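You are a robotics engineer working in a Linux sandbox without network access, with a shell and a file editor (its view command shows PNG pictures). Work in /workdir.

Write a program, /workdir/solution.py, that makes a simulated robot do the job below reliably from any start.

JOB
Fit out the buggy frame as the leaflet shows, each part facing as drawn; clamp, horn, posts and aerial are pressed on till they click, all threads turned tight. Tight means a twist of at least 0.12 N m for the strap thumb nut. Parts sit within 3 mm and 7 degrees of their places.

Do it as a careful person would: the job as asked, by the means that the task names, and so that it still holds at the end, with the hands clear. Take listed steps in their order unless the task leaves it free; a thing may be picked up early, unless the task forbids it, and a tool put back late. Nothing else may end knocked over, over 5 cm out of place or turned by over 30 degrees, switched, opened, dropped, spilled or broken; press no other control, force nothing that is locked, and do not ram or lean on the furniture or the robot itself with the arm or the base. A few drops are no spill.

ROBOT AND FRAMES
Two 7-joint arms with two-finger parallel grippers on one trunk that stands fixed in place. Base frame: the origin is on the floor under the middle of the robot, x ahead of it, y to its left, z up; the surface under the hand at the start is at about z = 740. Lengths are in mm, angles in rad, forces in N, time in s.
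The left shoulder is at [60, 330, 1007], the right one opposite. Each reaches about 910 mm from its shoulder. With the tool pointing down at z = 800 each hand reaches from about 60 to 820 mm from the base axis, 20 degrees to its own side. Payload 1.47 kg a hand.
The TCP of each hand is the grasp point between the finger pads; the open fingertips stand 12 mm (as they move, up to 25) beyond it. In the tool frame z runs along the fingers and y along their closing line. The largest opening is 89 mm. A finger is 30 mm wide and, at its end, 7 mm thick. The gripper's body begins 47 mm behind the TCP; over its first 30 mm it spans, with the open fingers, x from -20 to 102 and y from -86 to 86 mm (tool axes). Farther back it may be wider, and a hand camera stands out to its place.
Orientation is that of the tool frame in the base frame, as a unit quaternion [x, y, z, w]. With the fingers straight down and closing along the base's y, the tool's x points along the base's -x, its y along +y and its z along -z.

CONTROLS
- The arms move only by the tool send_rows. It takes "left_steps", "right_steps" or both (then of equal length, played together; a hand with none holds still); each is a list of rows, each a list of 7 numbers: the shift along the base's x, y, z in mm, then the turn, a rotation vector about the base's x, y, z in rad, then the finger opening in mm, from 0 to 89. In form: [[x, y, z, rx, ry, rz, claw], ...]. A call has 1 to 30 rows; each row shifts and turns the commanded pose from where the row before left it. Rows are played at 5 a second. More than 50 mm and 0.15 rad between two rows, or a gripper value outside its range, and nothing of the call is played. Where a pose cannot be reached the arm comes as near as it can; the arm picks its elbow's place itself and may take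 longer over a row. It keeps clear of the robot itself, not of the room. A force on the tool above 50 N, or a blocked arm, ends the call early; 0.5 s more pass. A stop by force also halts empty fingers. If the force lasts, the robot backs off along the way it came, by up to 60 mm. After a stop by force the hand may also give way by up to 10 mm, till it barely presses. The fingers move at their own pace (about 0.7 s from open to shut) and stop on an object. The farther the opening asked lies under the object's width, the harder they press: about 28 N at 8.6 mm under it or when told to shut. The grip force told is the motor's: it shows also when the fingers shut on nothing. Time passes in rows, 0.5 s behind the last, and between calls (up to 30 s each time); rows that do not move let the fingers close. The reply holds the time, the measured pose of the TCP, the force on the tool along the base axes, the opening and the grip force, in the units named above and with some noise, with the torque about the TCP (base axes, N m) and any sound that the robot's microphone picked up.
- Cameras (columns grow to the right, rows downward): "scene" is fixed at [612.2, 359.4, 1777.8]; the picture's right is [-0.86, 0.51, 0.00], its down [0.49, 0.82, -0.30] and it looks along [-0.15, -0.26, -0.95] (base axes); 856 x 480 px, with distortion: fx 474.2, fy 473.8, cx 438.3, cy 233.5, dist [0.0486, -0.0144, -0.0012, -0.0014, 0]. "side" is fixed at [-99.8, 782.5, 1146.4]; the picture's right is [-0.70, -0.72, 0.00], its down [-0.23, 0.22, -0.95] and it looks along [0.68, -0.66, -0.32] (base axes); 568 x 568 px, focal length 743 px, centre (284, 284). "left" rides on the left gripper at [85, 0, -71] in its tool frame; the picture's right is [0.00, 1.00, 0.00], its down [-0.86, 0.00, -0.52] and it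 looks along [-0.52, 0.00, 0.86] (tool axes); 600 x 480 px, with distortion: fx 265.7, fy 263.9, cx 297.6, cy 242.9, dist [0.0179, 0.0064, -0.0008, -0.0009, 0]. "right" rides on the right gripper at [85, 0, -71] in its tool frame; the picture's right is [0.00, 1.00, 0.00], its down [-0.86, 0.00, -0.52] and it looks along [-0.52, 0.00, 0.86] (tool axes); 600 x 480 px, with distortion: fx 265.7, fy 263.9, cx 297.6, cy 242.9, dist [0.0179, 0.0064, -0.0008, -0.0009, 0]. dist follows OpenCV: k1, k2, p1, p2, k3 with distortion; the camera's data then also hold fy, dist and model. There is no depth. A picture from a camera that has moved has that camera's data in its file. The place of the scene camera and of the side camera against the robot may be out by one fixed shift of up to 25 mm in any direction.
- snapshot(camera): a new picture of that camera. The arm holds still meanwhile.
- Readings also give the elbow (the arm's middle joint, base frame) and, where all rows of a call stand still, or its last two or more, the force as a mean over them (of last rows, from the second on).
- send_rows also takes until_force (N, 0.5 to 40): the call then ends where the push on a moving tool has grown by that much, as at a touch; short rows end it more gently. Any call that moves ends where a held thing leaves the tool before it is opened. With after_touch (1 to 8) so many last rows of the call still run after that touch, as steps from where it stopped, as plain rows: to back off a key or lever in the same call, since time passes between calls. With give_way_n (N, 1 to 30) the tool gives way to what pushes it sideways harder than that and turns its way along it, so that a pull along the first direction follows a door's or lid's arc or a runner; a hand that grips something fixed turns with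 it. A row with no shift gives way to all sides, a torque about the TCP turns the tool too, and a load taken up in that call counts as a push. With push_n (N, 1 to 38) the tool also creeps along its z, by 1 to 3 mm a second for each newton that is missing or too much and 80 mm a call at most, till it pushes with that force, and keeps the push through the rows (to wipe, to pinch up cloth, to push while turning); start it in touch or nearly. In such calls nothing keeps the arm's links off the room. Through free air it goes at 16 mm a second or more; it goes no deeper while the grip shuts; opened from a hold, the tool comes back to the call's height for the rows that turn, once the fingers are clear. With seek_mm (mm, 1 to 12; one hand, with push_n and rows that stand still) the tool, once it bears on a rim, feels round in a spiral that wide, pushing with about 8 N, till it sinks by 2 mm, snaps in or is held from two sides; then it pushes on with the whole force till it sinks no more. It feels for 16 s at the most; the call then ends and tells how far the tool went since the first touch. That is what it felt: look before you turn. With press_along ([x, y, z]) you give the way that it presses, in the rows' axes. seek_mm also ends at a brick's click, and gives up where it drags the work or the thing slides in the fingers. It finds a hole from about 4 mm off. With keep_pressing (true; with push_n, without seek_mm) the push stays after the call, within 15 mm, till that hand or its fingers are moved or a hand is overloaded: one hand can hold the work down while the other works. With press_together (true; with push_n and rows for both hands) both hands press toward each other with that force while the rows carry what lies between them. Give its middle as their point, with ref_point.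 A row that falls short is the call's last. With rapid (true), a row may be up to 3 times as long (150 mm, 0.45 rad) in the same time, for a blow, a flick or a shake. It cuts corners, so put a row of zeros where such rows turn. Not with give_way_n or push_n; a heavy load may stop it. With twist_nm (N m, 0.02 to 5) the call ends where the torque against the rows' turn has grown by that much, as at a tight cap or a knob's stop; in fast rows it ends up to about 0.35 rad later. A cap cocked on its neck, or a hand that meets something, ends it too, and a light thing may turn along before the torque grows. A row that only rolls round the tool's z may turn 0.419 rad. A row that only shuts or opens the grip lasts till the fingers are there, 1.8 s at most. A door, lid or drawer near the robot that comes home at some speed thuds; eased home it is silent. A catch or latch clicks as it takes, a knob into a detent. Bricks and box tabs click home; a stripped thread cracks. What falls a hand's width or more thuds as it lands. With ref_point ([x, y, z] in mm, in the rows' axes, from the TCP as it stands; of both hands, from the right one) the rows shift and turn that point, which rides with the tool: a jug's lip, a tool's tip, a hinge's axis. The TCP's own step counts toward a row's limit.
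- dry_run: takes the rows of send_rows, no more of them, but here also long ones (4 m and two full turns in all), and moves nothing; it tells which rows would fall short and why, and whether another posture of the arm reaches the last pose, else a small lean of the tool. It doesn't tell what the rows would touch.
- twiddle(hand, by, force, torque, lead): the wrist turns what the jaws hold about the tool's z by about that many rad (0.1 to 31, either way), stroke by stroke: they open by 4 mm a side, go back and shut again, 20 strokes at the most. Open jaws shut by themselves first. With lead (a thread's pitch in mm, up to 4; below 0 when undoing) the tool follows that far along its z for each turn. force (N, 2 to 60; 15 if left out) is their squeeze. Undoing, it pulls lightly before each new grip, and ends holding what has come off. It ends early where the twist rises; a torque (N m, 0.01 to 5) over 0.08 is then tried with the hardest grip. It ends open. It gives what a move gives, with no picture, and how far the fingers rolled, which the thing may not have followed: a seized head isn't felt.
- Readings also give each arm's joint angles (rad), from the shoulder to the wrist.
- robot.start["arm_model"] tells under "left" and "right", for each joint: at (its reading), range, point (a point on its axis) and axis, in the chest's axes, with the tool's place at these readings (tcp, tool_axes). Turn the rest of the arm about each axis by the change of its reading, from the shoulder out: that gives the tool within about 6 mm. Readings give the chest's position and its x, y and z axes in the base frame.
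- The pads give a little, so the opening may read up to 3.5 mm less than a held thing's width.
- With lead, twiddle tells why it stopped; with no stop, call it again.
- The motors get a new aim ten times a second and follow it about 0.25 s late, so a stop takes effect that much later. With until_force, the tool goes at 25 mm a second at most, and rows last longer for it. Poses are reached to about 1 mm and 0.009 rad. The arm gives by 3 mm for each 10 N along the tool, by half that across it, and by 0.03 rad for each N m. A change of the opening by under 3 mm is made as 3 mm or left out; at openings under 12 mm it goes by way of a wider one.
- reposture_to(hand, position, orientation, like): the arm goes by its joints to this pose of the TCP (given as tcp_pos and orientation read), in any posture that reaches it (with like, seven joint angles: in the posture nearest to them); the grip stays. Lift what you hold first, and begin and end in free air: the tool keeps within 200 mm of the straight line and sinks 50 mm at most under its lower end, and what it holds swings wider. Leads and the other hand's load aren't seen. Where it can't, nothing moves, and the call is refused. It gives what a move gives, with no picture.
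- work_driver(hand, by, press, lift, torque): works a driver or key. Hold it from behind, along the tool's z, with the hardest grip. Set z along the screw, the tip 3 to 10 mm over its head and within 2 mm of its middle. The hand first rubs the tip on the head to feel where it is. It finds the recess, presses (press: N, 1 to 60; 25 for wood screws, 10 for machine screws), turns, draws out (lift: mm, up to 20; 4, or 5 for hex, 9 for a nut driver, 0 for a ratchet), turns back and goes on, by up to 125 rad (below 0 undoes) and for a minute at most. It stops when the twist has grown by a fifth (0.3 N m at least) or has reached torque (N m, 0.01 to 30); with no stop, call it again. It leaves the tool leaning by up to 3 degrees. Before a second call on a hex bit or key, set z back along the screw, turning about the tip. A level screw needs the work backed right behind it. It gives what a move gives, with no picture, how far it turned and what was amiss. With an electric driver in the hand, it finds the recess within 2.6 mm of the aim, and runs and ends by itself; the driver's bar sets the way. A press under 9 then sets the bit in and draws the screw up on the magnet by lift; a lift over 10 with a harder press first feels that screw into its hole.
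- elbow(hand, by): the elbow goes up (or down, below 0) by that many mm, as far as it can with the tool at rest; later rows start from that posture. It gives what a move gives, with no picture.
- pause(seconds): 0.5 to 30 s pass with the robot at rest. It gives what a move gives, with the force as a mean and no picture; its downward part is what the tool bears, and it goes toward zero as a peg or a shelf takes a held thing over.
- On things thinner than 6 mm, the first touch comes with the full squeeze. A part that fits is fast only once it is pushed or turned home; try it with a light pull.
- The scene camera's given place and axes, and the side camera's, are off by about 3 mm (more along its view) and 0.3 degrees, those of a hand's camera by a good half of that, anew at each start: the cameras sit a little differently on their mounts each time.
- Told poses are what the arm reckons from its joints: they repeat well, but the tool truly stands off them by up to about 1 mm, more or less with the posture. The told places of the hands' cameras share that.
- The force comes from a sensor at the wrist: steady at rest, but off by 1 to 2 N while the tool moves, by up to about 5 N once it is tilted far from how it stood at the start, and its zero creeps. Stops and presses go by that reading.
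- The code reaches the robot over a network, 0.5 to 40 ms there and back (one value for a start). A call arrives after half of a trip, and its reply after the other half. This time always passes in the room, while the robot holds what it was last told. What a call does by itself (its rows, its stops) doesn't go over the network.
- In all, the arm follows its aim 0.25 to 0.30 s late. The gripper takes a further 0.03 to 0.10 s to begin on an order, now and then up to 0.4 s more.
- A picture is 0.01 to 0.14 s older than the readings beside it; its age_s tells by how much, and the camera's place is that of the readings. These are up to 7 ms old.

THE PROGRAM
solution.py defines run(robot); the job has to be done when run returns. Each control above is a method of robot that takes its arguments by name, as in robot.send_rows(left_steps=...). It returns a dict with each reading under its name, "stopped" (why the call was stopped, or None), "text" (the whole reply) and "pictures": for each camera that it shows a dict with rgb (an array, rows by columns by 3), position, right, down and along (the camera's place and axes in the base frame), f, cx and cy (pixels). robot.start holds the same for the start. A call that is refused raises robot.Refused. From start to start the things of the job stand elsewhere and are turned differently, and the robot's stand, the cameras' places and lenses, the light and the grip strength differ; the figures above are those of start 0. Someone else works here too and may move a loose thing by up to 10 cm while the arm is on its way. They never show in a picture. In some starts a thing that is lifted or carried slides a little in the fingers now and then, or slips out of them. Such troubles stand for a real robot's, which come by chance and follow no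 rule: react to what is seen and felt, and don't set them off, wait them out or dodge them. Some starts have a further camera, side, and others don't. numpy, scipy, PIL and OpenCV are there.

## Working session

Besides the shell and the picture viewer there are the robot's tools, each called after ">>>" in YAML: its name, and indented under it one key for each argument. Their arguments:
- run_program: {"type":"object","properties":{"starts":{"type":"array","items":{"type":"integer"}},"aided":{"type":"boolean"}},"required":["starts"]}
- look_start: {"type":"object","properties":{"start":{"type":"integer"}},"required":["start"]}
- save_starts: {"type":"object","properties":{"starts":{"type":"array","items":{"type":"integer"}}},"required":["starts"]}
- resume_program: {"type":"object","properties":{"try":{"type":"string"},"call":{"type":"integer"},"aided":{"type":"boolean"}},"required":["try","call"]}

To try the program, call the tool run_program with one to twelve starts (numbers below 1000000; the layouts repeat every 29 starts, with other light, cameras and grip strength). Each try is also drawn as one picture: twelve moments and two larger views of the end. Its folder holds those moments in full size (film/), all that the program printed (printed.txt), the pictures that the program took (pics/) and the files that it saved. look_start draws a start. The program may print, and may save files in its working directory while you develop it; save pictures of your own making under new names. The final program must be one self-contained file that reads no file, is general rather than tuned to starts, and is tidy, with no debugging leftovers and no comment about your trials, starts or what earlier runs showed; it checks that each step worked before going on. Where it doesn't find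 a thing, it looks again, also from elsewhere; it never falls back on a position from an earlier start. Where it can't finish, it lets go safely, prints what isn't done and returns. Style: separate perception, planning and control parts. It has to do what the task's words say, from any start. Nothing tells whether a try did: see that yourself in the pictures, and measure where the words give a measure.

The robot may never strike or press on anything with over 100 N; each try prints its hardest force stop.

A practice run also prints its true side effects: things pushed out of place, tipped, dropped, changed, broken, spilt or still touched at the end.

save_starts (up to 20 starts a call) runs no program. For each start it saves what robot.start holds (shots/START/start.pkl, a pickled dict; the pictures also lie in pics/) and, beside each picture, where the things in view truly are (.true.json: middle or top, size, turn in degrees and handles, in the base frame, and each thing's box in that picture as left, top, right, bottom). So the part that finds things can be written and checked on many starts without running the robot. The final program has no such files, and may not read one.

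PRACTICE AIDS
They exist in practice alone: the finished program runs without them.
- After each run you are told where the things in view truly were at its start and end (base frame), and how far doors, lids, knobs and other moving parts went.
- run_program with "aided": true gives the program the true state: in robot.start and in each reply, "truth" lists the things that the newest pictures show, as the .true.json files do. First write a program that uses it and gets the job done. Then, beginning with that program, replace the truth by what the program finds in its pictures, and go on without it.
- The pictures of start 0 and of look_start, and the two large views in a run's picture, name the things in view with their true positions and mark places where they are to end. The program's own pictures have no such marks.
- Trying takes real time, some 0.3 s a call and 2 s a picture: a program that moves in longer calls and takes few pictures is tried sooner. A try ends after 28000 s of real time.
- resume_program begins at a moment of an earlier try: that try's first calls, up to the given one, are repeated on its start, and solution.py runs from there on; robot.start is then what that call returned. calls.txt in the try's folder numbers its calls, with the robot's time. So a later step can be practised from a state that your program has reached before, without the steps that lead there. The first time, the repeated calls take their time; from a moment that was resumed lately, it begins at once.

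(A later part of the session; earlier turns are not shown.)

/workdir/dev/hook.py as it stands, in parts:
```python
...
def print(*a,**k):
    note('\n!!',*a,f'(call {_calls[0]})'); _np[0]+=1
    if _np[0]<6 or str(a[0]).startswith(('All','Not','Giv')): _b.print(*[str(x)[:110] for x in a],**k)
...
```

```bash
cd /workdir; cat > dev/res060.py <<'E'
import numpy as np
# order: motor controller receiver servo pack strap buffer brace short tall clamp horn | nuts | posts
D={233:"620 123 617 63 617 21 617 -23 543 51 543 50 581 -138 581 -135 581 -77 581 181 619 117 608 -33 543 -27 543 129 609 -135 553 -135",
234:"615 -15 613 -75 612 -117 612 -160 539 -86 539 -86 574 -275 574 -273 575 -214 578 43 615 -21 602 -170 537 -164 539 -8 602 -273 546 -272",
235:"569 181 563 121 561 79 558 36 489 114 489 113 514 -77 515 -74 519 -17 534 241 568 175 549 27 484 36 493 191 543 -76 487 -73",
236:"620 81 616 20 615 -22 615 -65 541 9 542 10 578 -180 578 -178 578 -119 580 139 618 74 606 -75 541 -69 542 87 605 -178 549 -177",
237:"615 83 614 22 614 -20 614 -63 540 10 540 11 578 -178 577 -176 577 -118 577 140 616 76 605 -73 540 -68 540 88 606 -176 550 -176",
238:"664 129 661 69 660 26 659 -16 587 59 587 59 621 -131 620 -128 621 -71 627 188 664 123 650 -26 585 -20 588 136 648 -129 592 -128",
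239:"718 180 716 119 714 77 713 34 641 109 641 109 674 -80 675 -78 676 -19 682 240 719 174 704 24 639 32 643 188 702 -78 646 -77",
240:"669 -26 669 -86 670 -129 670 -172 595 -101 595 -100 638 -288 638 -285 636 -227 629 30 669 -33 662 -182 597 -178 593 -23 666 -285 610 -286",
241:"618 90 614 29 613 -12 610 -56 540 21 540 20 571 -169 571 -167 573 -109 583 148 618 83 601 -65 537 -58 543 98 598 -168 542 -166",
242:"670 128 668 67 667 25 667 -18 594 56 594 56 629 -132 629 -130 629 -72 634 186 671 121 657 -28 592 -21 595 135 656 -131 600 -130"}
names="motor controller receiver servo pack strap buffer brace short tall clamp horn nutF nutR postL postR".split()
nom=np.array([(-72.5,38),(-12,36),(30,36),(73,36),(0,-38),(0,-38),(188.5,0),(186,0),(128.5,0),(-128.5,0),(-66,38),(83,26.8),(78,-38),(-78,-38),(186,28),(186,-28)])
N=nom[:,0]+1j*nom[:,1]; fixed=[10,12,13,14,15]
for s,t in D.items():
    v=np.array(t.split(),float); P=v[::2]+1j*v[1::2]
    a,b=N[fixed]-N[fixed].mean(),P[fixed]-P[fixed].mean(); r=(a.conj()*b).sum(); r/=abs(r)
    e=abs(P-(P[fixed].mean()+r*(N-N[fixed].mean())))
    print(s,'frame yaw %.1f'%np.degrees(np.angle(r)),'worst',names[e.argmax()],'%.1f mm'%e.max())
E
python3 dev/res060.py; grep -n snapshot runs/060_start237/calls.txt | awk '{printf "%s:%s ", $1,$2}' | cut -c1-2200; ls runs/060_start237/pics | grep png | sed -n 1,140p | tr '\n' ' '
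```

```text
233 frame yaw -90.0 worst tall 1.5 mm
234 frame yaw -90.7 worst short 1.1 mm
235 frame yaw -93.4 worst tall 1.5 mm
236 frame yaw -90.7 worst tall 2.2 mm
237 frame yaw -90.0 worst tall 1.8 mm
238 frame yaw -91.3 worst tall 2.1 mm
239 frame yaw -91.5 worst tall 2.8 mm
240 frame yaw -88.5 worst tall 1.3 mm
241 frame yaw -92.3 worst buffer 1.2 mm
242 frame yaw -91.1 worst tall 1.7 mm
5:5:14.3 7:7:16.5 9:9:18.7 11:11:20.9 13:13:24.5 15:15:26.7 20:20:45.5 22:22:47.7 25:25:51.2 27:27:53.4 29:29:57.0 31:31:59.2 34:34:92.8 37:37:95.0 40:40:98.6 43:43:102.0 46:46:106.1 49:49:108.7 54:54:116.2 60:60:124.8 65:65:133.5 70:70:142.1 73:73:147.6 77:77:153.0 80:80:154.6 83:83:158.5 86:86:161.4 92:92:169.0 95:95:172.4 97:97:173.7 103:103:181.8 106:106:184.8 112:112:192.4 116:116:196.5 118:118:197.8 120:120:199.1 124:124:204.3 132:132:214.2 135:135:218.1 138:138:227.3 145:145:236.2 148:148:242.0 156:156:256.0 162:162:273.1 165:165:280.6 168:168:285.6 171:171:293.4 177:177:301.2 181:181:306.7 190:190:321.0 194:194:325.4 199:199:343.8 205:205:351.7 208:208:358.5 217:217:372.5 220:220:375.3 223:223:385.6 229:229:393.2 233:233:399.0 242:242:410.6 246:246:415.6 249:249:421.7 255:255:430.0 258:258:433.4 260:260:434.5 268:268:444.7 271:271:447.8 277:277:455.9 280:280:462.7 282:282:463.9 284:284:465.1 290:290:473.3 293:293:477.0 296:296:490.9 302:302:499.0 305:305:501.6 307:307:502.8 309:309:504.0 315:315:512.3 318:318:515.9 321:321:517.6 324:324:520.4 327:327:523.2 333:333:531.0 336:336:532.2 338:338:533.4 340:340:534.7 342:342:535.9 350:350:546.0 353:353:549.2 359:359:557.2 362:362:563.7 364:364:565.0 372:372:575.1 375:375:577.6 378:378:581.5 384:384:606.6 390:390:614.7 393:393:618.1 401:401:628.5 404:404:632.5 408:408:647.0 414:414:654.8 419:419:663.6 427:427:676.2 432:432:686.6 435:435:693.8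 441:441:701.5 446:446:710.0 448:448:711.2 470:470:735.2 474:474:740.3 475:475:744.4 478:478:745.6 481:481:748.3 488:488:774.9 494:494:782.5 497:497:784.3 499:499:785.5 509:509:797.5 512:512:801.2 513:513:805.2 516:516:806.4 519:519:809.1 522:522:815.2 528:528:822.8 531:531:824.1 533:533:825.3 535:535:826.5 548:548:841.5 551:551:845.8 552:552:849.5 555:555:850.7 558:558:853.5 561:561:860.3 567:567:867.9 570:570:869.1 572:572:870.3 582:582:882.1 585:585:885.8 586:586:889.6 589:589:890.8 592:592:893.6 595:595:899.7 601:601:907.7 604:604:909.1 606:606:910.3 618:618:923.9 621:621:929.4 622:622:933.2 625:625:934.4 628:628:937.1 631:631:943.5 637:637:951.1 640:640:952.5 642:642:953.7 644:644:954.9 646:646:956.1 658:658:970.0 661:661:973.7 662:662:977.8 665:665:979.0 668:668:981.7
000_left.png 000_right.png 000_scene.png 000_side.png 007_left.png 009_left.png 011_left.png 014_left.png 016_left.png 019_left.png 026_right.png 029_right.png 032_right.png 035_right.png 037_right.png 040_right.png 044_right.png 048_right.png 051_right.png 055_right.png 058_right.png 062_right.png 068_left.png 075_right.png 081_left.png 087_right.png 090_right.png 095_right.png 098_right.png 1005_right.png 1011_right.png 1014_right.png 1016_right.png 101_right.png 1024_right.png 1028_right.png 1035_right.png 1038_right.png 1040_right.png 1042_right.png 1052_right.png 1057_right.png 105_right.png 1062_right.png 1065_right.png 1071_right.png 1074_right.png 1082_right.png 1085_right.png 1088_right.png 1094_right.png 1097_right.png 1099_right.png 1119_right.png 111_right.png 1125_right.png 1128_right.png 1131_right.png 1134_right.png 1138_right.png 1141_right.png 1144_right.png 1147_right.png 1153_right.png 1156_right.png 1158_right.png 115_right.png 1160_right.png 1166_right.png 1169_right.png 1175_right.png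 117_right.png 1181_right.png 1184_right.png 1187_right.png 1190_right.png 1193_right.png 1196_right.png 1199_right.png 1208_right.png 1211_right.png 1214_right.png 1218_right.png 1224_right.png 1228_right.png 1236_right.png 1239_right.png 1243_right.png 1249_right.png 124_right.png 1254_right.png 1262_right.png 1265_right.png 1268_right.png 1274_right.png 1278_right.png 127_right.png 1287_right.png 1290_right.png 1293_right.png 1299_right.png 1302_right.png 1310_right.png 1313_right.png 1316_right.png 1322_right.png 1325_right.png 1333_right.png 1336_right.png 1339_right.png 1345_right.png 1349_right.png 134_right.png 1359_right.png 1363_right.png 1366_right.png 1372_right.png 1376_right.png 1385_right.png 1389_right.png 138_right.png 1392_right.png 1395_right.png 1401_right.png 1405_right.png 140_right.png 1414_right.png 1418_right.png 1421_right.png 1428_right.png 142_right.png 1431_right.png 1439_right.png 1442_right.png 1445_right.png 1451_right.png 1454_right.png 1462_right.png 1465_right.png 1468_right.png 
```

```bash
cd /workdir; cat >> dev/res060.py <<'E'
R=[]
for s,t in D.items():
    v=np.array(t.split(),float); P=v[::2]+1j*v[1::2]; use=[1,2,3,4,5,7,10,12,13,14,15]
    a,b=N[use]-N[use].mean(),P[use]-P[use].mean(); r=(a.conj()*b).sum(); r/=abs(r)
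    e=(P-(P[use].mean()+r*(N-N[use].mean())))/r; R.append(e)
    print(s,'tall',np.round(e[9],1),'short',np.round(e[8],1),'motor',np.round(e[0],1),'horn',np.round(e[11],1))
R=np.array(R)
for n,m,sd in zip(names,R.mean(0),np.abs(R-R.mean(0)).max(0)): print(n,np.round(m,1),round(sd,1))
E
python3 dev/res060.py | tail -26; grep -n "def stay_solids" -A16 dev/src/b_models.py; grep -n "def frame_solids" -A50 dev/src/b_models.py; grep -n "def misfit" -A12 dev/src/d_search.py
```

```text
233 tall (-1.7+0j) short (-0.7-0j) motor (0.3+1j) horn (0.8+0.2j)
234 tall (-1.1-0.2j) short (-1+0.2j) motor (0.4-0.5j) horn (0.1-0.2j)
235 tall (-1.5-0.4j) short (-0+0.3j) motor (0.3+0.2j) horn (-0.3+0.8j)
236 tall (-2-1j) short (-1-0.1j) motor (-0.4+1.6j) horn (0.2+0.6j)
237 tall (-1.4-1.2j) short (-0.4-0.8j) motor (-0.5-1.1j) horn 0.3j
238 tall (-1.9-0.8j) short (0.2-0.6j) motor (0.2-0.4j) horn (-0+0.6j)
239 tall (-3.2-0.6j) short (-1.1+0.2j) motor (-0.2-1j) horn (0.6+0.3j)
240 tall (-1.1-0.6j) short (-1-0.3j) motor (-0.1-0.1j) horn (0.2+0.1j)
241 tall (-0.9+0.1j) short (-0.7+0.4j) motor (-0.3-0.6j) horn (-0.2-0.2j)
242 tall (-1.8-0.2j) short (-0.8-0.4j) motor (-0.5-1.1j) horn (0.2-0.1j)
motor (-0.1-0.2j) 1.9
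controller (-0+0.1j) 0.6
receiver (0.1+0j) 0.9
servo (0.2-0j) 0.9
pack (-0.1+0.1j) 0.7
strap (-0.1+0.2j) 1.0
buffer (-0.1+0.2j) 1.3
brace (-0+0.2j) 0.9
short (-0.7-0.1j) 0.9
tall (-1.6-0.5j) 1.6
clamp (-0.1-0.2j) 0.7
horn (0.2+0.2j) 0.7
nutF (-0.1+0j) 0.7
nutR -0.2j 0.7
postL -0.1j 0.4
postR (0.1-0.1j) 0.4
73:def stay_solids(colour, height):
74-    wing = [(16, 11.5), (42, height - 11.4), (42, height - 2.6), (39.4, height)]
75-    return [block(colour, 0, 0, 5, 30, 0, 11.5),
76-            slab(colour, wing + [(-y, z) for y, z in reversed(wing)], -2.5, 2.5, axis=0)]
77-
78-
79-LEAFLET_HEIGHT, LEAFLET_SLOPE = 300, 1.9
80-
81-
82-def leaflet_shape(right, left):
83-    """A leaflet on its stand: it leans back along x from its lower edge."""
84-    top = LEAFLET_HEIGHT / LEAFLET_SLOPE
85-    return Shape([slab("white", [(0, 0), (top, 0), (top, LEAFLET_HEIGHT)], right, left, axis=1, sharp=False)], 40)
86-
87-
88-@dataclass
89-class Kind:
44:def frame_solids():
45-    """The buggy frame: x points to its front, z is the height over the table."""
46-    solids = [slab("plate", mirrored([(106.6, 18), (95.6, 56), (71.6, 73), (-91, 73), (-111, 58)]), 0, 3.3),
47-              box("plate", -150, 165, -20, 20, 0, 3.3, sharp=False),
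48-              slab("black", mirrored([(200, 40), (176, 44), (160, 20.3)]), 0, 3.3),
49-              rod("blue", (-107, 0, 8.8), (107, 0, 8.8), 2.2),
50-              block("blue", -107.8, 37.6, 3.6, 36.8, 3.3, 40.2),
51-              block("green", -12, 36, 29.6, 27.6, 3.3, 3.6),
52-              block("orange", 30, 36, 21.8, 25.6, 3.3, 3.6),
53-              block("purple", 73, 36, 35.8, 15.4, 3.3, 3.6),
54-              peg("black", 58, 63, 3.3, 11.6, 6.4), peg("black", 58, 63, 11.6, 18.2, 2.1)]
55-    for x, y, length, width, top in ((-66, 38, 51.5, 37.5, 11.6), (-12, 36, 35.5, 33.5, 9.8),
56-                                     (30, 36, 27.5, 31.5, 9.8), (73, 36, 41.5, 21.5, 9.8),
57-                                     (0, -38, 133.5, 47.5, 10.9), (-66, 12, 17.3, 9, 10.3),
58-                                     (-66, 64, 17.3, 9, 10.3)):
59-        solids += walls("black", x, y, length, width, 3.3, top)
60-    for end in (1, -1):
61-        axle = 128.5 * end
62-        solids += [peg("black", 78 * end, -38, 3.3, 27.2, 4.35), peg("steel", 78 * end, -38, 27.2, 39.2, 2.5),
63-                   peg("steel", 186, 28 * end, 3.3, 35, 2.5), block("black", axle, 0, 44, 38.2, 3.3, 29.1)]
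64-        solids += walls("black", axle, 0, 6.5, 31.5, 29.1, 37.9)
65-        for side in (1, -1):
66-            solids += [peg("steel", axle + k * 15.1, side * 12.1, 29.1, 31.3, 2.3, sides=12) for k in (1, -1)]
67-            solids += [slab("black", [(axle + dx, side * y) for dx, y in ((-23, 20), (23, 20), (9, 82), (-9, 82))],
68-                            4, 28, sharp=False),
69-                       rod("blue", (axle, side * 82, 16), (axle, side * 97, 16), 6, sharp=False)]
70-    return solids
71-
72-
73-def stay_solids(colour, height):
74-    wing = [(16, 11.5), (42, height - 11.4), (42, height - 2.6), (39.4, height)]
75-    return [block(colour, 0, 0, 5, 30, 0, 11.5),
76-            slab(colour, wing + [(-y, z) for y, z in reversed(wing)], -2.5, 2.5, axis=0)]
77-
78-
79-LEAFLET_HEIGHT, LEAFLET_SLOPE = 300, 1.9
80-
81-
82-def leaflet_shape(right, left):
83-    """A leaflet on its stand: it leans back along x from its lower edge."""
84-    top = LEAFLET_HEIGHT / LEAFLET_SLOPE
85-    return Shape([slab("white", [(0, 0), (top, 0), (top, LEAFLET_HEIGHT)], right, left, axis=1, sharp=False)], 40)
86-
87-
88-@dataclass
89-class Kind:
90-    """A sort of thing: how it looks, how it may lie, and where it can be pinched.
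91-
92-    rests are the directions that may point down; the first ones, as many as usual tells, are to be
93-    expected. It looks the same in so many turns about its z (ROUND for any). A pinch is a point,
94-    a closing line and a width; the spare ones serve where it has fallen over. If it is two-faced, its
34:    def misfit(self, seat):
35-        """How far it is off a seat: in mm at its middle, and as the angles of its lean and its turn."""
36-        nearest = self.nearest(seat)
37-        lean = np.arccos(np.clip(seat[:3, 2] @ self.place[:3, 2], -1, 1))
38-        twist = abs(yaw_of(inverse(nearest) @ self.place)) * (self.kind.turns != ROUND)
39-        return np.linalg.norm(self.middle - carry(nearest, self.kind.shape.middle)), lean, twist
40-
41-    def overturned(self):
42-        """Its pose if it were turned over about its length, where it lies."""
43-        kind, shape = self.kind, self.kind.shape
44-        over = turn(np.pi * np.eye(3)[shape.lengthwise % 2])
45-        down = max(np.vstack(kind.downs), key=lambda down: down @ over @ self.down)
46-        over = Rotation.align_vectors([self.down], [over @ down])[0].as_matrix() @ over
```

```bash
cd /workdir; grep -h "seated.*TRUE" -B0 runs/059_start*/log.txt | head -0; for r in 059_start217 059_start224 059_start227 059_start228 059_start230 055_start223 055_start225 055_start229 055_start231; do echo $r; awk '/== (tall|short) stay/{f=$2} /== (post|aerial|nut)/{f=""} /seated/{ if(f!="") print f, $0}' runs/$r/log.txt | cut -c1-170 | tail -3; grep seated runs/$r/log.txt | tail -2 | cut -c1-170; done
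```

```text
059_start217
tall #166 frame 0.57 -0.1 -0.9 0.2 | -0.1 -0.0 0.1; seated 0.90 1.7 0.9 0.0 | -0.0 -0.0 -0.3; TRUE [-1.  -0.3 -0.4] tilt 0/0 yaw -91.0/-92
short #171 frame 0.49 0.2 0.4 -0.1 | -0.0 -0.0 0.1; seated 0.96 -0.3 -0.2 0.0 | 0.0 -0.0 -0.4; TRUE [ 0.2 -0.6 -0.5] tilt 0/0 yaw -92.0/-92
#196 frame 0.51 -0.2 0.2 -0.6 | 0.0 -0.1 -0.2; seated 0.87 -0.6 0.3 -0.0 | 0.0 -0.0 0.1; TRUE [ 0.4 -0.4  0.6] tilt 0/0 yaw -91.0/-92
#197 frame 0.67 1.0 -0.8 -0.0 | -0.1 0.0 0.2; seated 0.88 -0.5 0.1 0.0 | 0.0 -0.0 -0.3; TRUE [ 0.5 -0.5 -0. ] tilt 0/0 yaw -92.0/-92
059_start224
tall #204 frame 0.61 -0.2 -0.4 0.2 | -0.1 -0.1 -0.1; seated 0.92 0.5 -0.1 0.0 | 0.0 -0.0 0.1; TRUE [-0.3  0.5 -0.5] tilt 0/0 yaw -89.0/-89
short #209 frame 0.73 -0.1 -0.1 -0.7 | -0.1 0.0 -0.1; seated 0.96 0.2 -0.0 0.0 | -0.0 0.0 0.1; TRUE [-0.4  0.2 -0.6] tilt 0/1 yaw 91.0/-89
#258 frame 0.70 1.1 1.1 0.1 | -0.0 0.0 -0.2; seated 0.78 -0.5 -0.5 0.0 | 0.0 0.0 0.4; TRUE [-0.1  0.8  0. ] tilt 0/0 yaw -89.0/-89
#259 frame 0.52 -0.3 -1.2 -0.0 | -0.0 0.0 0.0; seated 0.92 0.3 0.3 -0.1 | -0.0 0.0 0.1; TRUE [ 0.5  0.2 -0.7] tilt 0/0 yaw 91.0/-89
059_start227
tall #203 frame 0.67 0.6 -0.2 -0.1 | 0.0 0.0 -0.0; seated 0.94 -0.4 0.2 0.0 | -0.0 0.0 -0.1; TRUE [ 1.1  0.5 -1.3] tilt 0/1 yaw 92.0/-88
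short #221 frame 0.77 0.1 -1.1 0.1 | -0.0 -0.1 0.0; seated 0.93 0.3 0.5 0.0 | 0.0 0.0 0.1; TRUE [-0.2  0.5  0.4] tilt 0/0 yaw 94.0/-86
#250 frame 0.65 -0.0 0.2 -0.3 | 0.0 -0.0 0.0; seated 0.97 -0.2 0.3 0.1 | -0.0 -0.0 0.1; TRUE [-0.6 -0.4 -2.4] tilt 0/0 yaw 94.0/-86
#251 frame 0.61 -0.2 -0.4 0.5 | 0.0 -0.0 0.1; seated 0.94 -0.5 0.7 0.0 | -0.0 0.0 0.2; TRUE [-0.  -1.1 -0.9] tilt 0/0 yaw 94.0/-86
059_start228
tall #316 frame 0.62 -0.5 -0.4 0.1 | 0.0 -0.0 0.1; seated 0.89 1.5 0.6 0.0 | 0.0 -0.0 -0.1; TRUE [-1.3 -0.3 -0.4] tilt 0/0 yaw -87.0/-87
short #321 frame 0.45 0.2 0.3 0.1 | -0.0 -0.0 0.1; seated 0.91 -0.6 0.0 0.0 | 0.0 -0.0 0.2; TRUE [-0.4  0.2 -1. ] tilt 0/0 yaw -86.0/-86
#355 frame 0.61 0.5 -0.8 0.2 | -0.0 0.0 0.1; seated 0.69 -0.6 -0.0 0.0 | 0.0 0.0 -0.3; TRUE [-0.4  0.9  0.6] tilt 0/0 yaw -87.0/-87
#356 frame 0.55 0.1 -0.2 -0.1 | -0.1 0.0 0.0; seated 0.85 -0.4 0.2 -0.0 | 0.0 -0.0 0.5; TRUE [ 0.  -0.5 -0.7] tilt 0/0 yaw -86.0/-86
059_start230
tall #345 frame 0.69 0.3 -0.4 0.0 | -0.0 -0.0 0.1; seated 0.94 -0.7 0.3 0.0 | -0.0 0.0 0.4; TRUE [-1.1  0.2  0.4] tilt 0/0 yaw -88.0/-88
tall #346 frame 0.75 -0.7 0.9 0.3 | -0.0 -0.0 -0.1; seated 0.96 0.6 -0.4 0.0 | 0.0 0.0 0.5; TRUE [-1.7 -0.   0.1] tilt 0/0 yaw -88.0/-88
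tall #347 frame 0.74 0.8 -1.3 -0.1 | -0.1 -0.0 -0.1; seated 0.78 -0.2 0.1 -0.0 | -0.0 0.0 0.4; TRUE [-0.9 -0.2 -0.6] tilt 0/0 yaw -88.0/-89
#346 frame 0.75 -0.7 0.9 0.3 | -0.0 -0.0 -0.1; seated 0.96 0.6 -0.4 0.0 | 0.0 0.0 0.5; TRUE [-1.7 -0.   0.1] tilt 0/0 yaw -88.0/-88
#347 frame 0.74 0.8 -1.3 -0.1 | -0.1 -0.0 -0.1; seated 0.78 -0.2 0.1 -0.0 | -0.0 0.0 0.4; TRUE [-0.9 -0.2 -0.6] tilt 0/0 yaw -88.0/-89
055_start223
tall #169 frame 0.62 0.1 -0.4 -0.3 | 0.0 -0.1 -0.1; seated 0.81 -0.4 0.9 -0.1 | 0.0 0.0 0.6; TRUE [-0.4  0.1 -0.2] tilt 0/0 yaw -91.0/-90
short #176 frame 0.65 -0.1 -0.1 -0.2 | -0.0 0.0 -0.0; seated 0.95 -0.1 -0.1 0.0 | -0.0 0.0 0.2; TRUE [-0.1  0.8  0.3] tilt 0/0 yaw 90.0/-90
#210 frame 0.61 -0.3 0.1 -0.2 | 0.0 -0.0 0.1; seated 0.79 -0.4 -0.2 0.0 | -0.0 -0.0 0.1; TRUE [-0.1  0.1 -0.2] tilt 0/0 yaw -91.0/-90
#211 frame 0.78 0.5 -0.6 -0.1 | -0.1 0.0 -0.0; seated 0.90 0.0 -0.3 -0.0 | -0.0 -0.0 0.2; TRUE [-0.7 -0.2  0. ] tilt 0/0 yaw 90.0/-90
055_start225
tall #159 frame 0.63 0.1 1.2 0.3 | -0.1 -0.0 -0.1; seated 0.94 0.3 0.2 0.0 | 0.0 -0.0 0.2; TRUE [-0.5  0.2 -1. ] tilt 0/0 yaw -90.0/-90
short #164 frame 0.64 -0.4 0.1 -0.2 | -0.0 -0.0 -0.0; seated 0.93 -0.3 -0.3 0.0 | 0.0 -0.0 0.2; TRUE [-0.   0.3 -1.4] tilt 0/0 yaw -90.0/-90
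#191 frame 0.82 1.2 -0.6 -0.2 | 0.0 0.0 -0.1; seated 0.73 -0.8 1.5 0.0 | 0.0 -0.0 0.6; TRUE [-0.8  0.8  0.1] tilt 0/0 yaw -90.0/-89
#192 frame 0.41 -0.5 0.8 0.1 | -0.0 0.0 0.2; seated 0.87 -0.8 -0.0 -0.1 | -0.0 -0.0 -0.0; TRUE [-0.7  0.5 -1.1] tilt 0/0 yaw -90.0/-90
055_start229
tall #138 frame 0.70 -0.2 -0.1 -0.2 | 0.1 0.0 0.1; seated 0.94 -0.3 -0.0 0.0 | 0.0 0.0 -0.1; TRUE [ 0.7 -0.1  0.1] tilt 0/0 yaw 91.0/-89
short #150 frame 0.70 -0.1 0.2 0.1 | -0.0 -0.0 0.1; seated 0.97 0.1 -0.1 0.0 | 0.0 0.0 -0.2; TRUE [ 0.7 -0.3 -0.2] tilt 0/0 yaw 91.0/-89
#172 frame 0.80 0.5 0.8 -0.3 | 0.1 0.0 -0.3; seated 0.68 0.0 -0.0 -0.0 | -0.0 -0.0 -0.1; TRUE [0.3 0.8 0.1] tilt 0/0 yaw 91.0/-89
#173 frame 0.55 0.6 -0.8 0.3 | 0.0 0.0 0.2; seated 0.86 0.3 -0.1 -0.0 | -0.0 -0.0 -0.1; TRUE [ 0.5  0.6 -0. ] tilt 0/0 yaw 91.0/-89
055_start231
tall #230 frame 0.64 0.3 0.0 -0.4 | 0.1 0.0 0.0; seated 0.92 -0.5 -0.1 0.0 | -0.0 0.0 0.1; TRUE [ 0.7 -0.6  0.5] tilt 0/0 yaw 91.0/-89
tall #231 frame 0.68 -0.4 -0.2 0.1 | -0.0 0.0 0.0; seated 0.94 0.1 -0.3 0.0 | -0.0 0.0 0.1; TRUE [ 0.5 -0.2  0.4] tilt 0/0 yaw 91.0/-89
tall #232 frame 0.65 0.2 -1.0 0.3 | 0.0 0.0 0.1; seated 0.94 -0.0 0.4 0.1 | 0.0 -0.0 0.1; TRUE [ 0.1 -0.9  0.2] tilt 0/0 yaw -89.0/-89
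#231 frame 0.68 -0.4 -0.2 0.1 | -0.0 0.0 0.0; seated 0.94 0.1 -0.3 0.0 | -0.0 0.0 0.1; TRUE [ 0.5 -0.2  0.4] tilt 0/0 yaw 91.0/-89
#232 frame 0.65 0.2 -1.0 0.3 | 0.0 0.0 0.1; seated 0.94 -0.0 0.4 0.1 | 0.0 -0.0 0.1; TRUE [ 0.1 -0.9  0.2] tilt 0/0 yaw -89.0/-89
```

```bash
cd /workdir; cat dev/mont.py | head -20; sed -n 440,565p runs/060_start237/calls.txt | awk '{printf "%s:%s:%s ", $1,$2,substr($4,1,4)}'; echo; ls runs/060_start237/pics/*.png | sed 's/.*\///' | sort -n | awk -F_ '$1>500 && $1<900' | tr '\n' ' '
```

```text
import sys, cv2, numpy as np
def montage(ims, cols, scale=1.0, labels=None):
    ims=[cv2.resize(i,None,fx=scale,fy=scale,interpolation=cv2.INTER_AREA if scale<1 else cv2.INTER_CUBIC) if scale!=1 else i.copy() for i in ims]
    h=max(i.shape[0] for i in ims); w=max(i.shape[1] for i in ims)
    rows=(len(ims)+cols-1)//cols
    out=np.zeros((rows*h,cols*w,3),np.uint8)
    for k,i in enumerate(ims):
        if i.ndim==2: i=cv2.cvtColor(i,cv2.COLOR_GRAY2BGR)
        if labels: cv2.putText(i,str(labels[k]),(4,16),0,0.55,(0,0,0),3); cv2.putText(i,str(labels[k]),(4,16),0,0.55,(0,255,255),1)
        out[k//cols*h:k//cols*h+i.shape[0],k%cols*w:k%cols*w+i.shape[1]]=i
    return out
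if __name__=='__main__':
    out,cols,scale=sys.argv[1],int(sys.argv[2]),float(sys.argv[3])
    fs=sys.argv[4:]
    cv2.imwrite(out,montage([cv2.imread(f) for f in fs],cols,scale,[f[-28:] for f in fs]))
440:701.5:send 441:701.5:snap 442:702.4:elbo 443:702.5:dry_ 444:709.2:send 445:710.0:send 446:710.0:snap 447:711.1:send 448:711.2:snap 449:712.3:send 450:713.2:send 451:714.2:send 452:715.4:send 453:716.4:send 454:717.3:send 455:718.3:send 456:719.2:send 457:720.8:send 458:721.7:send 459:722.6:send 460:723.6:send 461:724.6:send 462:726.5:send 463:727.5:send 464:728.4:send 465:729.4:send 466:730.7:send 467:732.5:send 468:733.6:send 469:735.2:send 470:735.2:snap 471:737.0:elbo 472:737.1:dry_ 473:740.3:send 474:740.3:snap 475:744.4:snap 476:744.6:dry_ 477:745.6:send 478:745.6:snap 479:745.8:dry_ 480:748.3:send 481:748.3:snap 482:752.5:dry_ 483:759.1:send 484:763.4:send 485:763.5:dry_ 486:770.1:send 487:774.9:send 488:774.9:snap 489:776.1:send 490:779.1:send 491:780.2:send 492:781.6:send 493:782.5:send 494:782.5:snap 495:782.8:dry_ 496:784.3:send 497:784.3:snap 498:785.5:send 499:785.5:snap 500:786.7:send 501:788.8:send 502:789.8:send 503:790.7:send 504:791.7:send 505:793.0:send 506:794.8:send 507:795.9:send 508:797.5:send 509:797.5:snap 510:798.0:dry_ 511:801.1:send 512:801.2:snap 513:805.2:snap 514:805.4:dry_ 515:806.3:send 516:806.4:snap 517:806.5:dry_ 518:809.1:send 519:809.1:snap 520:813.2:dry_ 521:815.1:send 522:815.2:snap 523:816.4:send 524:819.3:send 525:820.5:send 526:821.8:send 527:822.8:send 528:822.8:snap 529:823.0:dry_ 530:824.1:send 531:824.1:snap 532:825.3:send 533:825.3:snap 534:826.5:send 535:826.5:snap 536:827.7:send 537:828.7:send 538:829.6:send 539:831.3:send 540:832.8:send 541:833.8:send 542:834.7:send 543:835.7:send 544:837.0:send 545:838.8:send 546:839.9:send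 547:841.5:send 548:841.5:snap 549:842.0:dry_ 550:845.8:send 551:845.8:snap 552:849.5:snap 553:849.8:dry_ 554:850.7:send 555:850.7:snap 556:850.9:dry_ 557:853.4:send 558:853.5:snap 559:857.5:dry_ 560:860.2:send 561:860.3:snap 562:861.5:send 563:864.5:send 564:865.6:send 565:866.9:send 
515_left.png 519_left.png 520_left.png 523_left.png 526_left.png 534_right.png 540_right.png 543_right.png 545_right.png 555_right.png 558_right.png 559_right.png 562_right.png 565_right.png 569_right.png 575_right.png 578_right.png 580_right.png 582_right.png 595_right.png 598_right.png 599_right.png 602_right.png 605_right.png 609_right.png 615_right.png 618_right.png 620_right.png 630_right.png 633_right.png 634_right.png 637_right.png 640_right.png 643_right.png 650_right.png 653_right.png 655_right.png 667_right.png 670_right.png 671_right.png 674_right.png 677_right.png 680_right.png 686_right.png 690_right.png 692_right.png 694_right.png 696_right.png 708_right.png 711_right.png 712_right.png 715_right.png 718_right.png 721_right.png 727_right.png 730_right.png 732_right.png 743_right.png 746_right.png 747_right.png 750_right.png 753_right.png 756_right.png 762_right.png 765_right.png 767_right.png 783_right.png 786_right.png 805_right.png 808_right.png 811_right.png 814_right.png 817_right.png 823_right.png 826_right.png 836_right.png 839_right.png 845_left.png 851_left.png 855_left.png 857_left.png 859_left.png 
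```

```bash
cd /workdir; P=runs/060_start237/pics; python3 dev/mont.py out/m.png 4 0.66 $P/{545,555,558,562,582,595,598,602,620,630,633,637,767,783,786,805}_*.png
```

```text
(no output)
```

View /workdir/out/m.png

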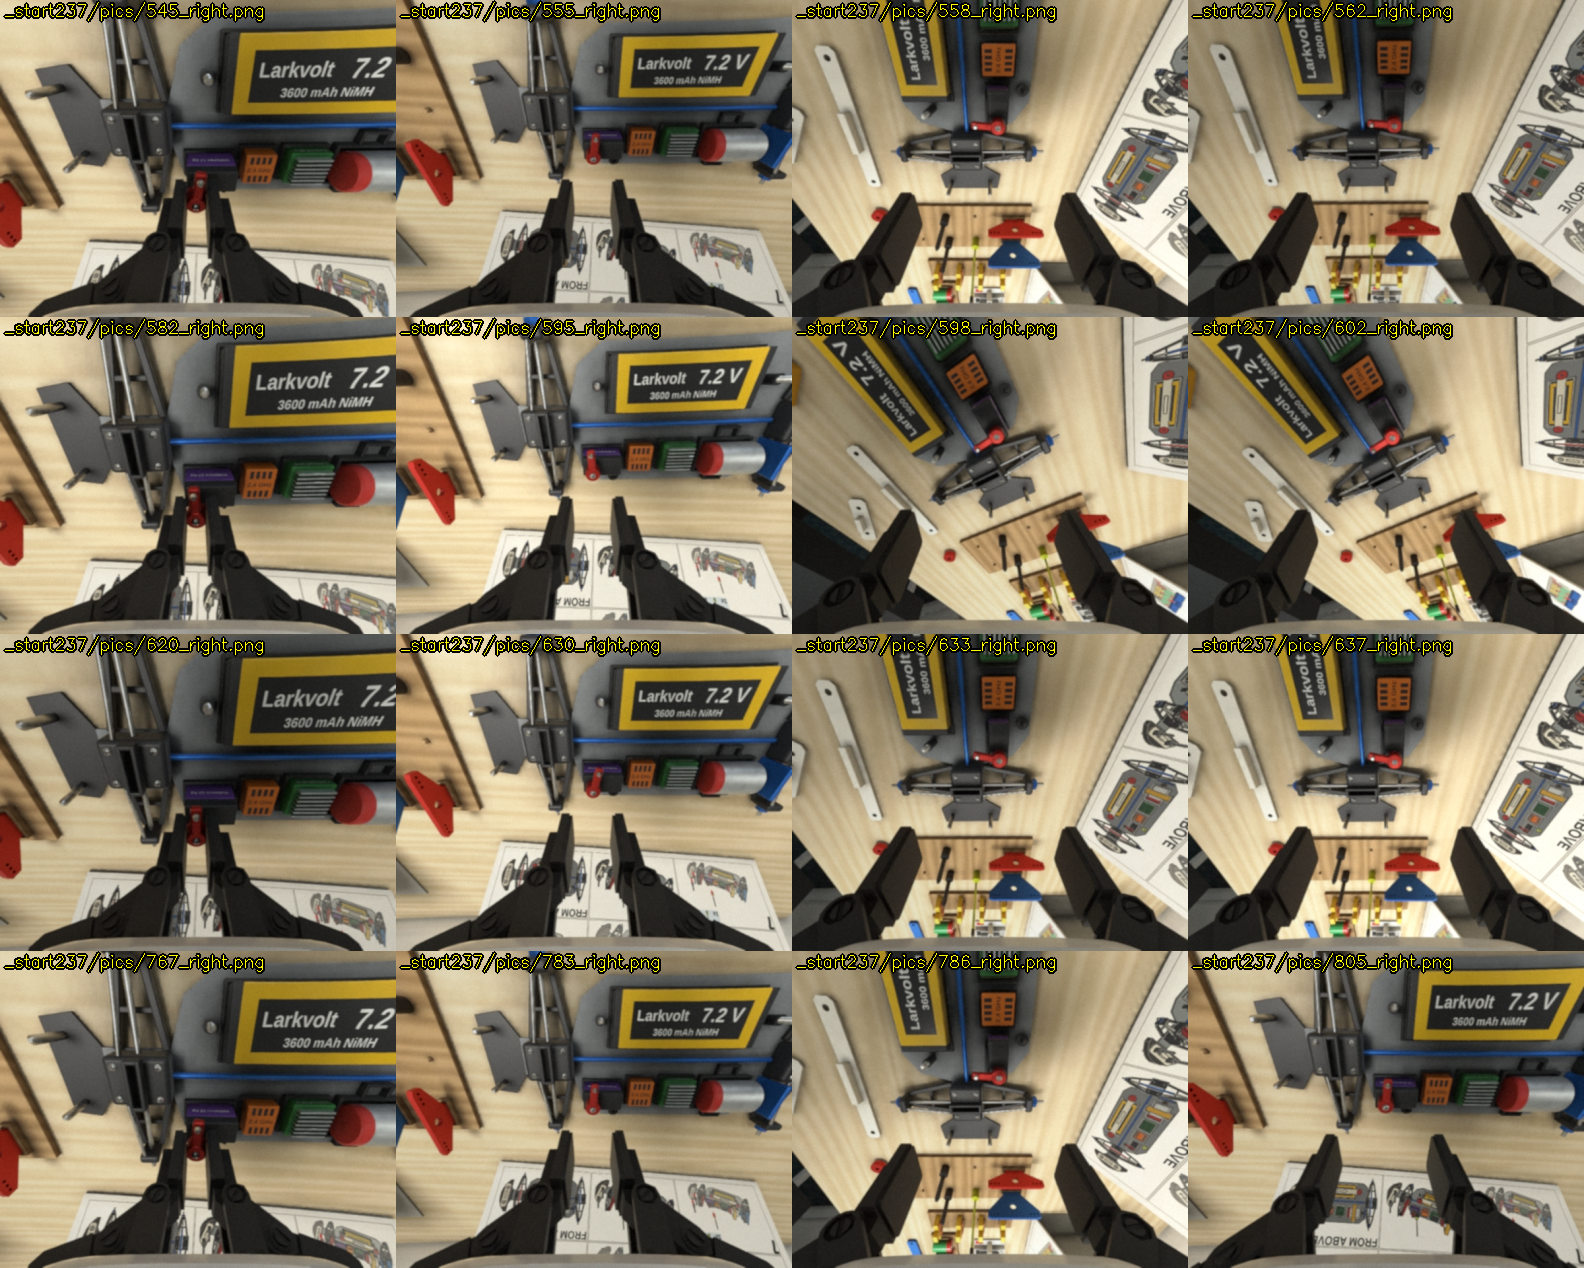

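```bash
cd /workdir; sed -n 88,225p dev/src/b_models.py | grep -n -i -B1 -A6 "horn" | cut -c1-140; grep -n "def fit_held" -A26 dev/src/*.py | cut -d- -f3- | cut -c1-140; grep -n "def refit" -A26 dev/src/d_search.py; sed -n 1,34p dev/src/d_search.py
```

```text
78-                 rounding=0.8, weight=3.4),
79:    "horn": Kind([peg("red", 0, 0, 0, 12.3, 6.9, sides=24), box("red", -3, 3, -24.6, -5, 7.7, 11.9),
80-                  peg("steel", 0, 0, 12.3, 13.8, 2.2, sides=10, sharp=False),
81-                  peg("steel", 0, -20.8, 11.9, 16.5, 1.9, sides=8, sharp=False), hole(0, 0, 0, 3.3)],
82-                 "red", [(1, -0.156, 0), (-1, -0.156, 0), -Z, (0, -0.4, -0.917), (0, 0.13, 1)], 1,
83-                 [((0, 0, 10), X, 13.9), ((-1.3, -8.8, 9.8), (0.154, 0.988, 0), 31.8),
84-                  ((1.3, -8.8, 9.8), (-0.154, 0.988, 0), 31.8), ((0, 0, 6.9), Z, 13.8)],
85-                 [((0, 0, 3), X, 13.9), ((0, -8.8, 8.5), (0, 1, -0.13), 32.6)],
dev/src/d_search.py:211:def fit_held(thing, view, pads, others):
    """Fits a thing that is held at a point between the pads, and may have slid down or tipped there."""
    line = view.tool[:3, 1]
    down = unit(line * line[2] - Z)
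    pivot, choices = carry(inverse(thing.place), pads), []
    for slide, tip in ((0, 0), (4.5, 0), (9, 0), (14, 0), (0, 0.35), (0, -0.35), (0, 0.7), (0, -0.7)):
        if tip and max(choice[1].share for choice in choices) > 0.4:
            break
        start = shifted(turned(thing.place, tip * line, pads), slide * down)
        axes = np.array([np.cross(line, down), line, down]).T if slide else view.tool[:3, :3]
        freedom = (0.5, 0.6, 1.5, 0.012, 0.02, 0.015) if slide else (1.5, 0.6, 0.15, 0.012, 0.05, 0.015)
        fit = fit_pose(thing.kind.shape, start, [view], freedom, [view.gripper + others], axes, pivot, 10)
        aside = (carry(fit.place, pivot) - carry(start, pivot)) @ axes[:, 0]
        doubt = 0.02 * aside ** 2 + (0.12 + 0.005 * slide if slide else 0.3 * bool(tip))
        choices.append((fit.share - doubt, fit))
    return max(choices, key=lambda choice: choice[0])[1]


class Chart:
    """A grid of square cells over the table."""

    def __init__(self, cell):
        self.cell, self.corner = cell, np.array([120.0, -760.0])
        self.size = int(900 / cell), int(1380 / cell)
        self.centres = self.corner + cell * (np.dstack(np.indices(self.size)) + 0.5)

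    def index(self, points):
469:    def refit(self, thing, views):
470-        """Brings a thing's pose up to date from close views, its lean too if there are several."""
471-        others = self.bodies(thing)
472-        best = judged(thing, views, others, LYING, True)
473-        rivals = best.lookalikes()
474-        if best.score < 0.5:
475-            rivals += search(thing.name, thing.kind.rests, views, ROUGH.around(thing.middle, 30),
476-                             self.ground(thing), others, 2)[:2]
477-        best = likeliest(best, rivals, views, others, LYING)
478-        if len(views) > 1:
479-            best = leaning(best, views, others, self.level)
480-            if best.score < 0.6 and (self.ground(thing) * ROUGH.around(thing.middle, 45)).max() > self.level + 10:
481-                best = perched(best, views, others, self.level)
482-        if best.score < 0.38 or any(overlap(best, twin) > 0.5 for twin in self.named(thing.name) if twin is not thing):
483-            return False
484-        thing.place, thing.score = thing.nearest(best.place), best.score
485-        return True
486-
487-    def review(self, view, centre, *without):
488-        """Follows the loose things round a point that have moved, and forgets those that are gone."""
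489-        for thing in self.named("rack", "cradle", *(step.name for step in STEPS)):
490-            if thing.seated or thing in without or np.linalg.norm(thing.middle - centre) > 160:
491-                continue
492-            nearer = [other.body for other in self.things
493-                      if other is not thing and other.middle[2] > thing.middle[2] - 3]
494-            shown = view.read(view.open * (1 - view.covered(nearer, 0)), few_points(*thing.body)[None]).mean()
495-            if shown > 0.75 and likeness(thing.kind.shape, [thing.place], view, 8)[0] < 0.2:
@dataclass(eq=False)
class Thing:
    name: str
    place: np.ndarray = None
    score: float = 0.0
    seated: bool = False

    @property
    def kind(self):
        return KINDS[self.name]

    @property
    def body(self):
        return self.kind.shape, self.place

    @property
    def middle(self):
        return carry(self.place, self.kind.shape.middle)

    @property
    def down(self):
        """Of the directions that may point down as it rests, the one that comes nearest to that."""
        return min(np.vstack(self.kind.downs), key=lambda down: down @ self.place[2, :3])

    @property
    def fallen(self):
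        """Whether it lies otherwise than is to be expected."""
        return (self.kind.downs[:self.kind.usual] @ self.down).max() < 0.99

    def nearest(self, seat):
        """Of the like poses at a seat, the one that it is turned most like."""
        return min(self.kind.variants(seat), key=lambda place: angle_between(place, self.place))

    def misfit(self, seat):
```

```bash
cd /workdir; for r in runs/059_start* runs/055_start* runs/04[4-9]*/ ; do [ -f $r/log.txt ] && awk '/^== /{f=($2=="horn:" && $0~/last True/)} f' $r/log.txt | grep -E "^== horn|seated|held" | sed -E 's/.*(seated|held)/\1/' | cut -c1-120 | tail -5 | sed "s|^|${r:5:12} |"; done | head -70
```

```text
059_start211 held 0.85 -0.3 -0.0 -0.0 | 0.0 -1.5 -0.4; TRUE [-0.5  0.2 -0. ] tilt 0/2 yaw 87.0/86
059_start211 held 0.53 0.5 0.4 -0.0 | -0.0 2.7 0.1; TRUE [-0.9 -0.3  0. ] tilt 1/2 yaw -89.0/-90
059_start211 held 0.55 -0.3 -0.6 -0.0 | -0.1 -1.2 0.3; TRUE [-0.2 -1.   0.1] tilt 1/1 yaw -89.0/-90
059_start211 held 0.55 0.0 0.0 0.0 | 0.0 0.3 0.1; TRUE [-0.6 -0.6 -0.3] tilt 0/0 yaw -88.0/-89
059_start211 seated 0.73 0.2 -0.7 0.0 | 0.0 -0.0 1.3; TRUE [-0.2 -1.1 -0.2] tilt 6/0 yaw -88.0/-88
059_start217 == horn: left w13.9 last True square True cost 1.2 t=712.7 [0, 0] grip 14.4 False
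059_start217 held 0.60 -0.5 0.0 0.0 | 0.0 4.0 0.2; TRUE [0.7 0.8 0.1] tilt 5/4 yaw -95.0/-95
059_start217 held 0.88 -0.0 0.0 0.0 | -0.0 0.2 -0.5; TRUE [0.4 1.1 1.1] tilt 3/0 yaw -91.0/-90
059_start217 held 0.69 0.0 -0.0 -0.0 | 0.0 -0.7 0.6; TRUE [1.3 0.9 0.6] tilt 3/1 yaw -91.0/-91
059_start217 seated 0.68 0.6 -1.0 0.0 | 0.0 -0.0 0.9; TRUE [0.5 0.4 0.9] tilt 0/0 yaw -91.0/-90
059_start224 held 0.68 -0.0 0.0 0.0 | -0.0 -0.3 -0.0; TRUE [-0.2 -0.1  0.2] tilt 2/0 yaw -91.0/-90
059_start224 held 0.48 0.1 -0.0 -0.0 | 0.1 0.1 0.3; TRUE [ 0.2 -0.5 -0.1] tilt 1/0 yaw -91.0/-90
059_start224 held 0.46 -0.0 -0.1 0.0 | -0.0 0.0 -0.2; TRUE [-0.5  0.1  0. ] tilt 1/0 yaw -91.0/-90
059_start224 held 0.48 0.0 0.0 -0.0 | 0.0 -0.1 0.2; TRUE [-0.7 -0.2  0.1] tilt 2/0 yaw -91.0/-90
059_start224 seated 0.71 0.3 0.1 -0.0 | 0.0 0.0 -0.6; TRUE [ 0.  -0.2  0.6] tilt 0/0 yaw -91.0/-91
059_start227 held 0.63 -1.0 0.0 -0.0 | -0.0 -0.8 0.2; TRUE [-1.1 -0.3  0.6] tilt 22/22 yaw 55.0/54
059_start227 held 0.62 0.0 0.1 -0.0 | 0.0 0.3 0.1; TRUE [ 0.7 -0.5  0.5] tilt 1/1 yaw -91.0/-90
059_start227 held 0.54 0.3 0.0 -0.0 | -0.0 -0.2 0.0; TRUE [-0.3 -0.2  0.6] tilt 1/1 yaw -90.0/-90
059_start227 held 0.55 0.0 0.0 0.0 | -0.0 -0.0 -0.0; TRUE [ 0.2 -0.1  0.2] tilt 1/0 yaw -90.0/-90
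059_start227 seated 0.74 -0.0 0.4 0.0 | -0.0 -0.0 -0.2; TRUE [-1.  -0.7 -0.5] tilt 0/0 yaw -89.0/-90
059_start230 held 0.70 0.4 -0.0 0.0 | -0.0 0.8 0.4; TRUE [-0.3 -0.1 -0.8] tilt 23/21 yaw 150.0/152
059_start230 held 0.74 -0.6 0.1 0.9 | 0.4 -0.4 1.0; TRUE [-0.6  0.2  0.2] tilt 2/1 yaw -91.0/-91
059_start230 held 0.53 0.8 -0.1 -0.9 | -0.5 0.8 -1.2; TRUE [ 0.1  0.4 -1.3] tilt 1/1 yaw -90.0/-89
059_start230 held 0.55 0.0 0.0 -0.0 | 0.0 0.0 -0.1; TRUE [ 0.2 -0.3 -1.1] tilt 2/0 yaw -91.0/-90
059_start230 seated 0.64 0.1 0.5 -0.0 | 0.0 0.0 0.3; TRUE [ 0.3  0.2 -0.3] tilt 0/0 yaw -91.0/-90
055_start223 == horn: left w13.9 last True square True cost 2.2 t=601.7 [0, 0] grip 14.1 False
055_start223 held 0.54 0.1 -0.1 0.0 | -0.2 -0.8 -0.1; TRUE [-0.6  0.3  0.5] tilt 0/1 yaw 115.0/114
055_start223 held 0.86 -0.1 0.6 0.0 | 0.4 2.4 -0.6; TRUE [-0.1  0.5  1. ] tilt 1/2 yaw -89.0/-90
055_start223 held 0.54 0.2 0.0 -0.0 | -0.1 -0.8 0.3; TRUE [-0.4  0.1  0.9] tilt 2/1 yaw -89.0/-90
055_start223 seated 0.69 0.5 0.2 0.0 | 0.0 -0.0 0.2; TRUE [-0.6 -0.4  0.6] tilt 0/0 yaw -89.0/-90
055_start225 held 0.58 -0.0 0.6 -0.0 | 0.2 0.8 -0.2; TRUE [-1.   0.7 -0.8] tilt 1/1 yaw -90.0/-90
055_start225 held 0.57 0.3 -0.1 -0.0 | -0.1 -2.7 0.1; TRUE [-0.9  0.6 -1.6] tilt 3/3 yaw -90.0/-90
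055_start225 held 0.68 0.1 -0.0 0.0 | -0.0 -0.1 0.0; TRUE [-0.5  0.5 -1.7] tilt 1/0 yaw -89.0/-90
055_start225 held 0.69 -0.0 -0.0 -0.0 | 0.0 -0.2 0.1; TRUE [-1.   0.6 -1.4] tilt 2/0 yaw -90.0/-90
055_start225 seated 0.73 0.3 0.4 0.0 | -0.0 -0.0 -0.2; TRUE [-0.1  0.3 -1.7] tilt 0/0 yaw -91.0/-90
055_start226 == horn: left w13.9 last True square True cost 4.1 t=1487.5 [21, 0] grip 13.9 False
055_start226 held 0.86 0.3 -0.4 -0.0 | -0.3 1.2 -1.0; TRUE [-0.8 -0.3 -0.1] tilt 22/20 yaw 65.0/65
055_start226 held 0.85 -0.1 0.1 -0.0 | -0.0 -0.8 -0.1; TRUE [-0.5 -0.6  0.6] tilt 2/1 yaw -89.0/-90
055_start226 held 0.70 -0.1 -0.3 0.0 | 0.1 -0.3 0.2; TRUE [-0.8 -0.3  1.4] tilt 1/0 yaw -89.0/-90
055_start226 seated 0.80 0.2 0.6 -0.0 | 0.0 -0.0 3.2; TRUE [-0.9 -0.7  1.7] tilt 0/0 yaw -89.0/-87
055_start229 == horn: left w13.9 last True square True cost 1.0 t=580.5 [0, 0] grip 14.0 False
055_start229 held 0.71 0.3 0.1 0.0 | 0.2 1.0 0.3; TRUE [ 0.7 -0.2 -0. ] tilt 0/1 yaw 58.0/58
055_start229 held 0.65 -0.1 -0.0 0.0 | -0.1 -0.1 0.2; TRUE [-0.7  0.2  0.5] tilt 1/0 yaw -90.0/-90
055_start229 held 0.58 0.2 -0.2 -0.0 | -0.2 0.0 -0.8; TRUE [-0.6  0.2 -0.1] tilt 1/0 yaw -89.0/-89
055_start229 seated 0.64 0.2 -0.6 -0.0 | 0.0 0.0 1.0; TRUE [-1.2  0.3  0.6] tilt 0/0 yaw -90.0/-89
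055_start231 == horn: right w13.9 last True square True cost 3.7 t=425.3 [22, 0] grip 14.1 False
055_start231 held 0.74 0.3 0.1 0.0 | -0.1 2.1 0.5; TRUE [ 0.5  1.2 -0.7] tilt 23/21 yaw 0.0/-0
055_start231 held 0.74 -0.1 -0.0 -0.0 | 0.1 -0.8 0.1; TRUE [ 1.  -0.  -1.1] tilt 3/0 yaw -91.0/-90
055_start231 held 0.69 0.1 -0.2 0.0 | 0.1 0.2 0.2; TRUE [ 1.  -0.1 -0.6] tilt 2/0 yaw -91.0/-90
055_start231 seated 0.68 -0.3 -0.4 0.0 | -0.0 0.0 0.7; TRUE [ 0.4  0.1 -0.5] tilt 6/0 yaw -88.0/-89
055_start232 == horn: left w13.9 last True square True cost 1.1 t=385.3 [0, 0] grip 13.9 False
055_start232 held 0.94 -0.4 0.1 0.8 | 0.4 0.3 1.2; TRUE [ 0.3 -0.2  1. ] tilt 0/1 yaw 148.0/147
055_start232 held 0.98 0.6 -0.1 -0.8 | -0.3 0.7 -0.6; TRUE [ 0.2 -0.5 -0.3] tilt 1/1 yaw -90.0/-90
055_start232 held 0.89 0.1 0.1 -0.0 | 0.2 0.2 0.3; TRUE [ 0.2 -0.3 -0.1] tilt 1/0 yaw -91.0/-91
055_start232 seated 0.73 0.9 -0.6 -0.0 | -0.0 0.0 0.9; TRUE [ 0.3 -0.1  0.7] tilt 0/0 yaw -88.0/-89
046_start210 == horn: left w13.9 last True square True cost 6.8 t=383.1 [33, 10] grip 14.1 False
046_start210 held 0.82 -1.3 -0.1 -0.0 | -0.1 0.3 -0.0; TRUE [ 0.5 -1.4 -0. ] tilt 23/24 yaw 31.0/30
046_start210 held 0.89 0.7 0.0 -0.0 | 0.4 1.9 0.5; TRUE [ 0.6 -1.   0.2] tilt 2/2 yaw -90.0/-90
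046_start210 held 0.81 0.1 -0.0 -0.0 | -0.0 0.1 -0.0; TRUE [ 0.4 -1.1  0.2] tilt 1/0 yaw -89.0/-90
046_start210 seated 0.80 -0.9 -1.0 0.0 | 0.0 -0.0 3.5; TRUE [-0.3 -1.   0.5] tilt 6/0 yaw -87.0/-87
049_start211 == horn: right w13.9 last True square True cost 4.3 t=570.7 [22, 0] grip 14.0 False
049_start211 held 0.84 -0.4 0.0 0.0 | 0.0 -1.1 0.3; TRUE [ 1.  -0.8  1. ] tilt 22/21 yaw -90.0/-89
049_start211 held 0.61 -0.3 -0.0 -0.0 | 0.1 2.0 -0.2; TRUE [ 0.8 -0.3  1.3] tilt 2/3 yaw -90.0/-89
049_start211 held 0.61 0.1 0.1 0.0 | -0.1 -0.0 0.3; TRUE [ 1.4 -0.6  1. ] tilt 1/0 yaw -90.0/-90
049_start211 seated 0.70 0.5 -0.5 0.0 | 0.0 -0.0 -0.8; TRUE [ 0.1 -0.3  1.6] tilt 6/0 yaw -89.0/-91
```

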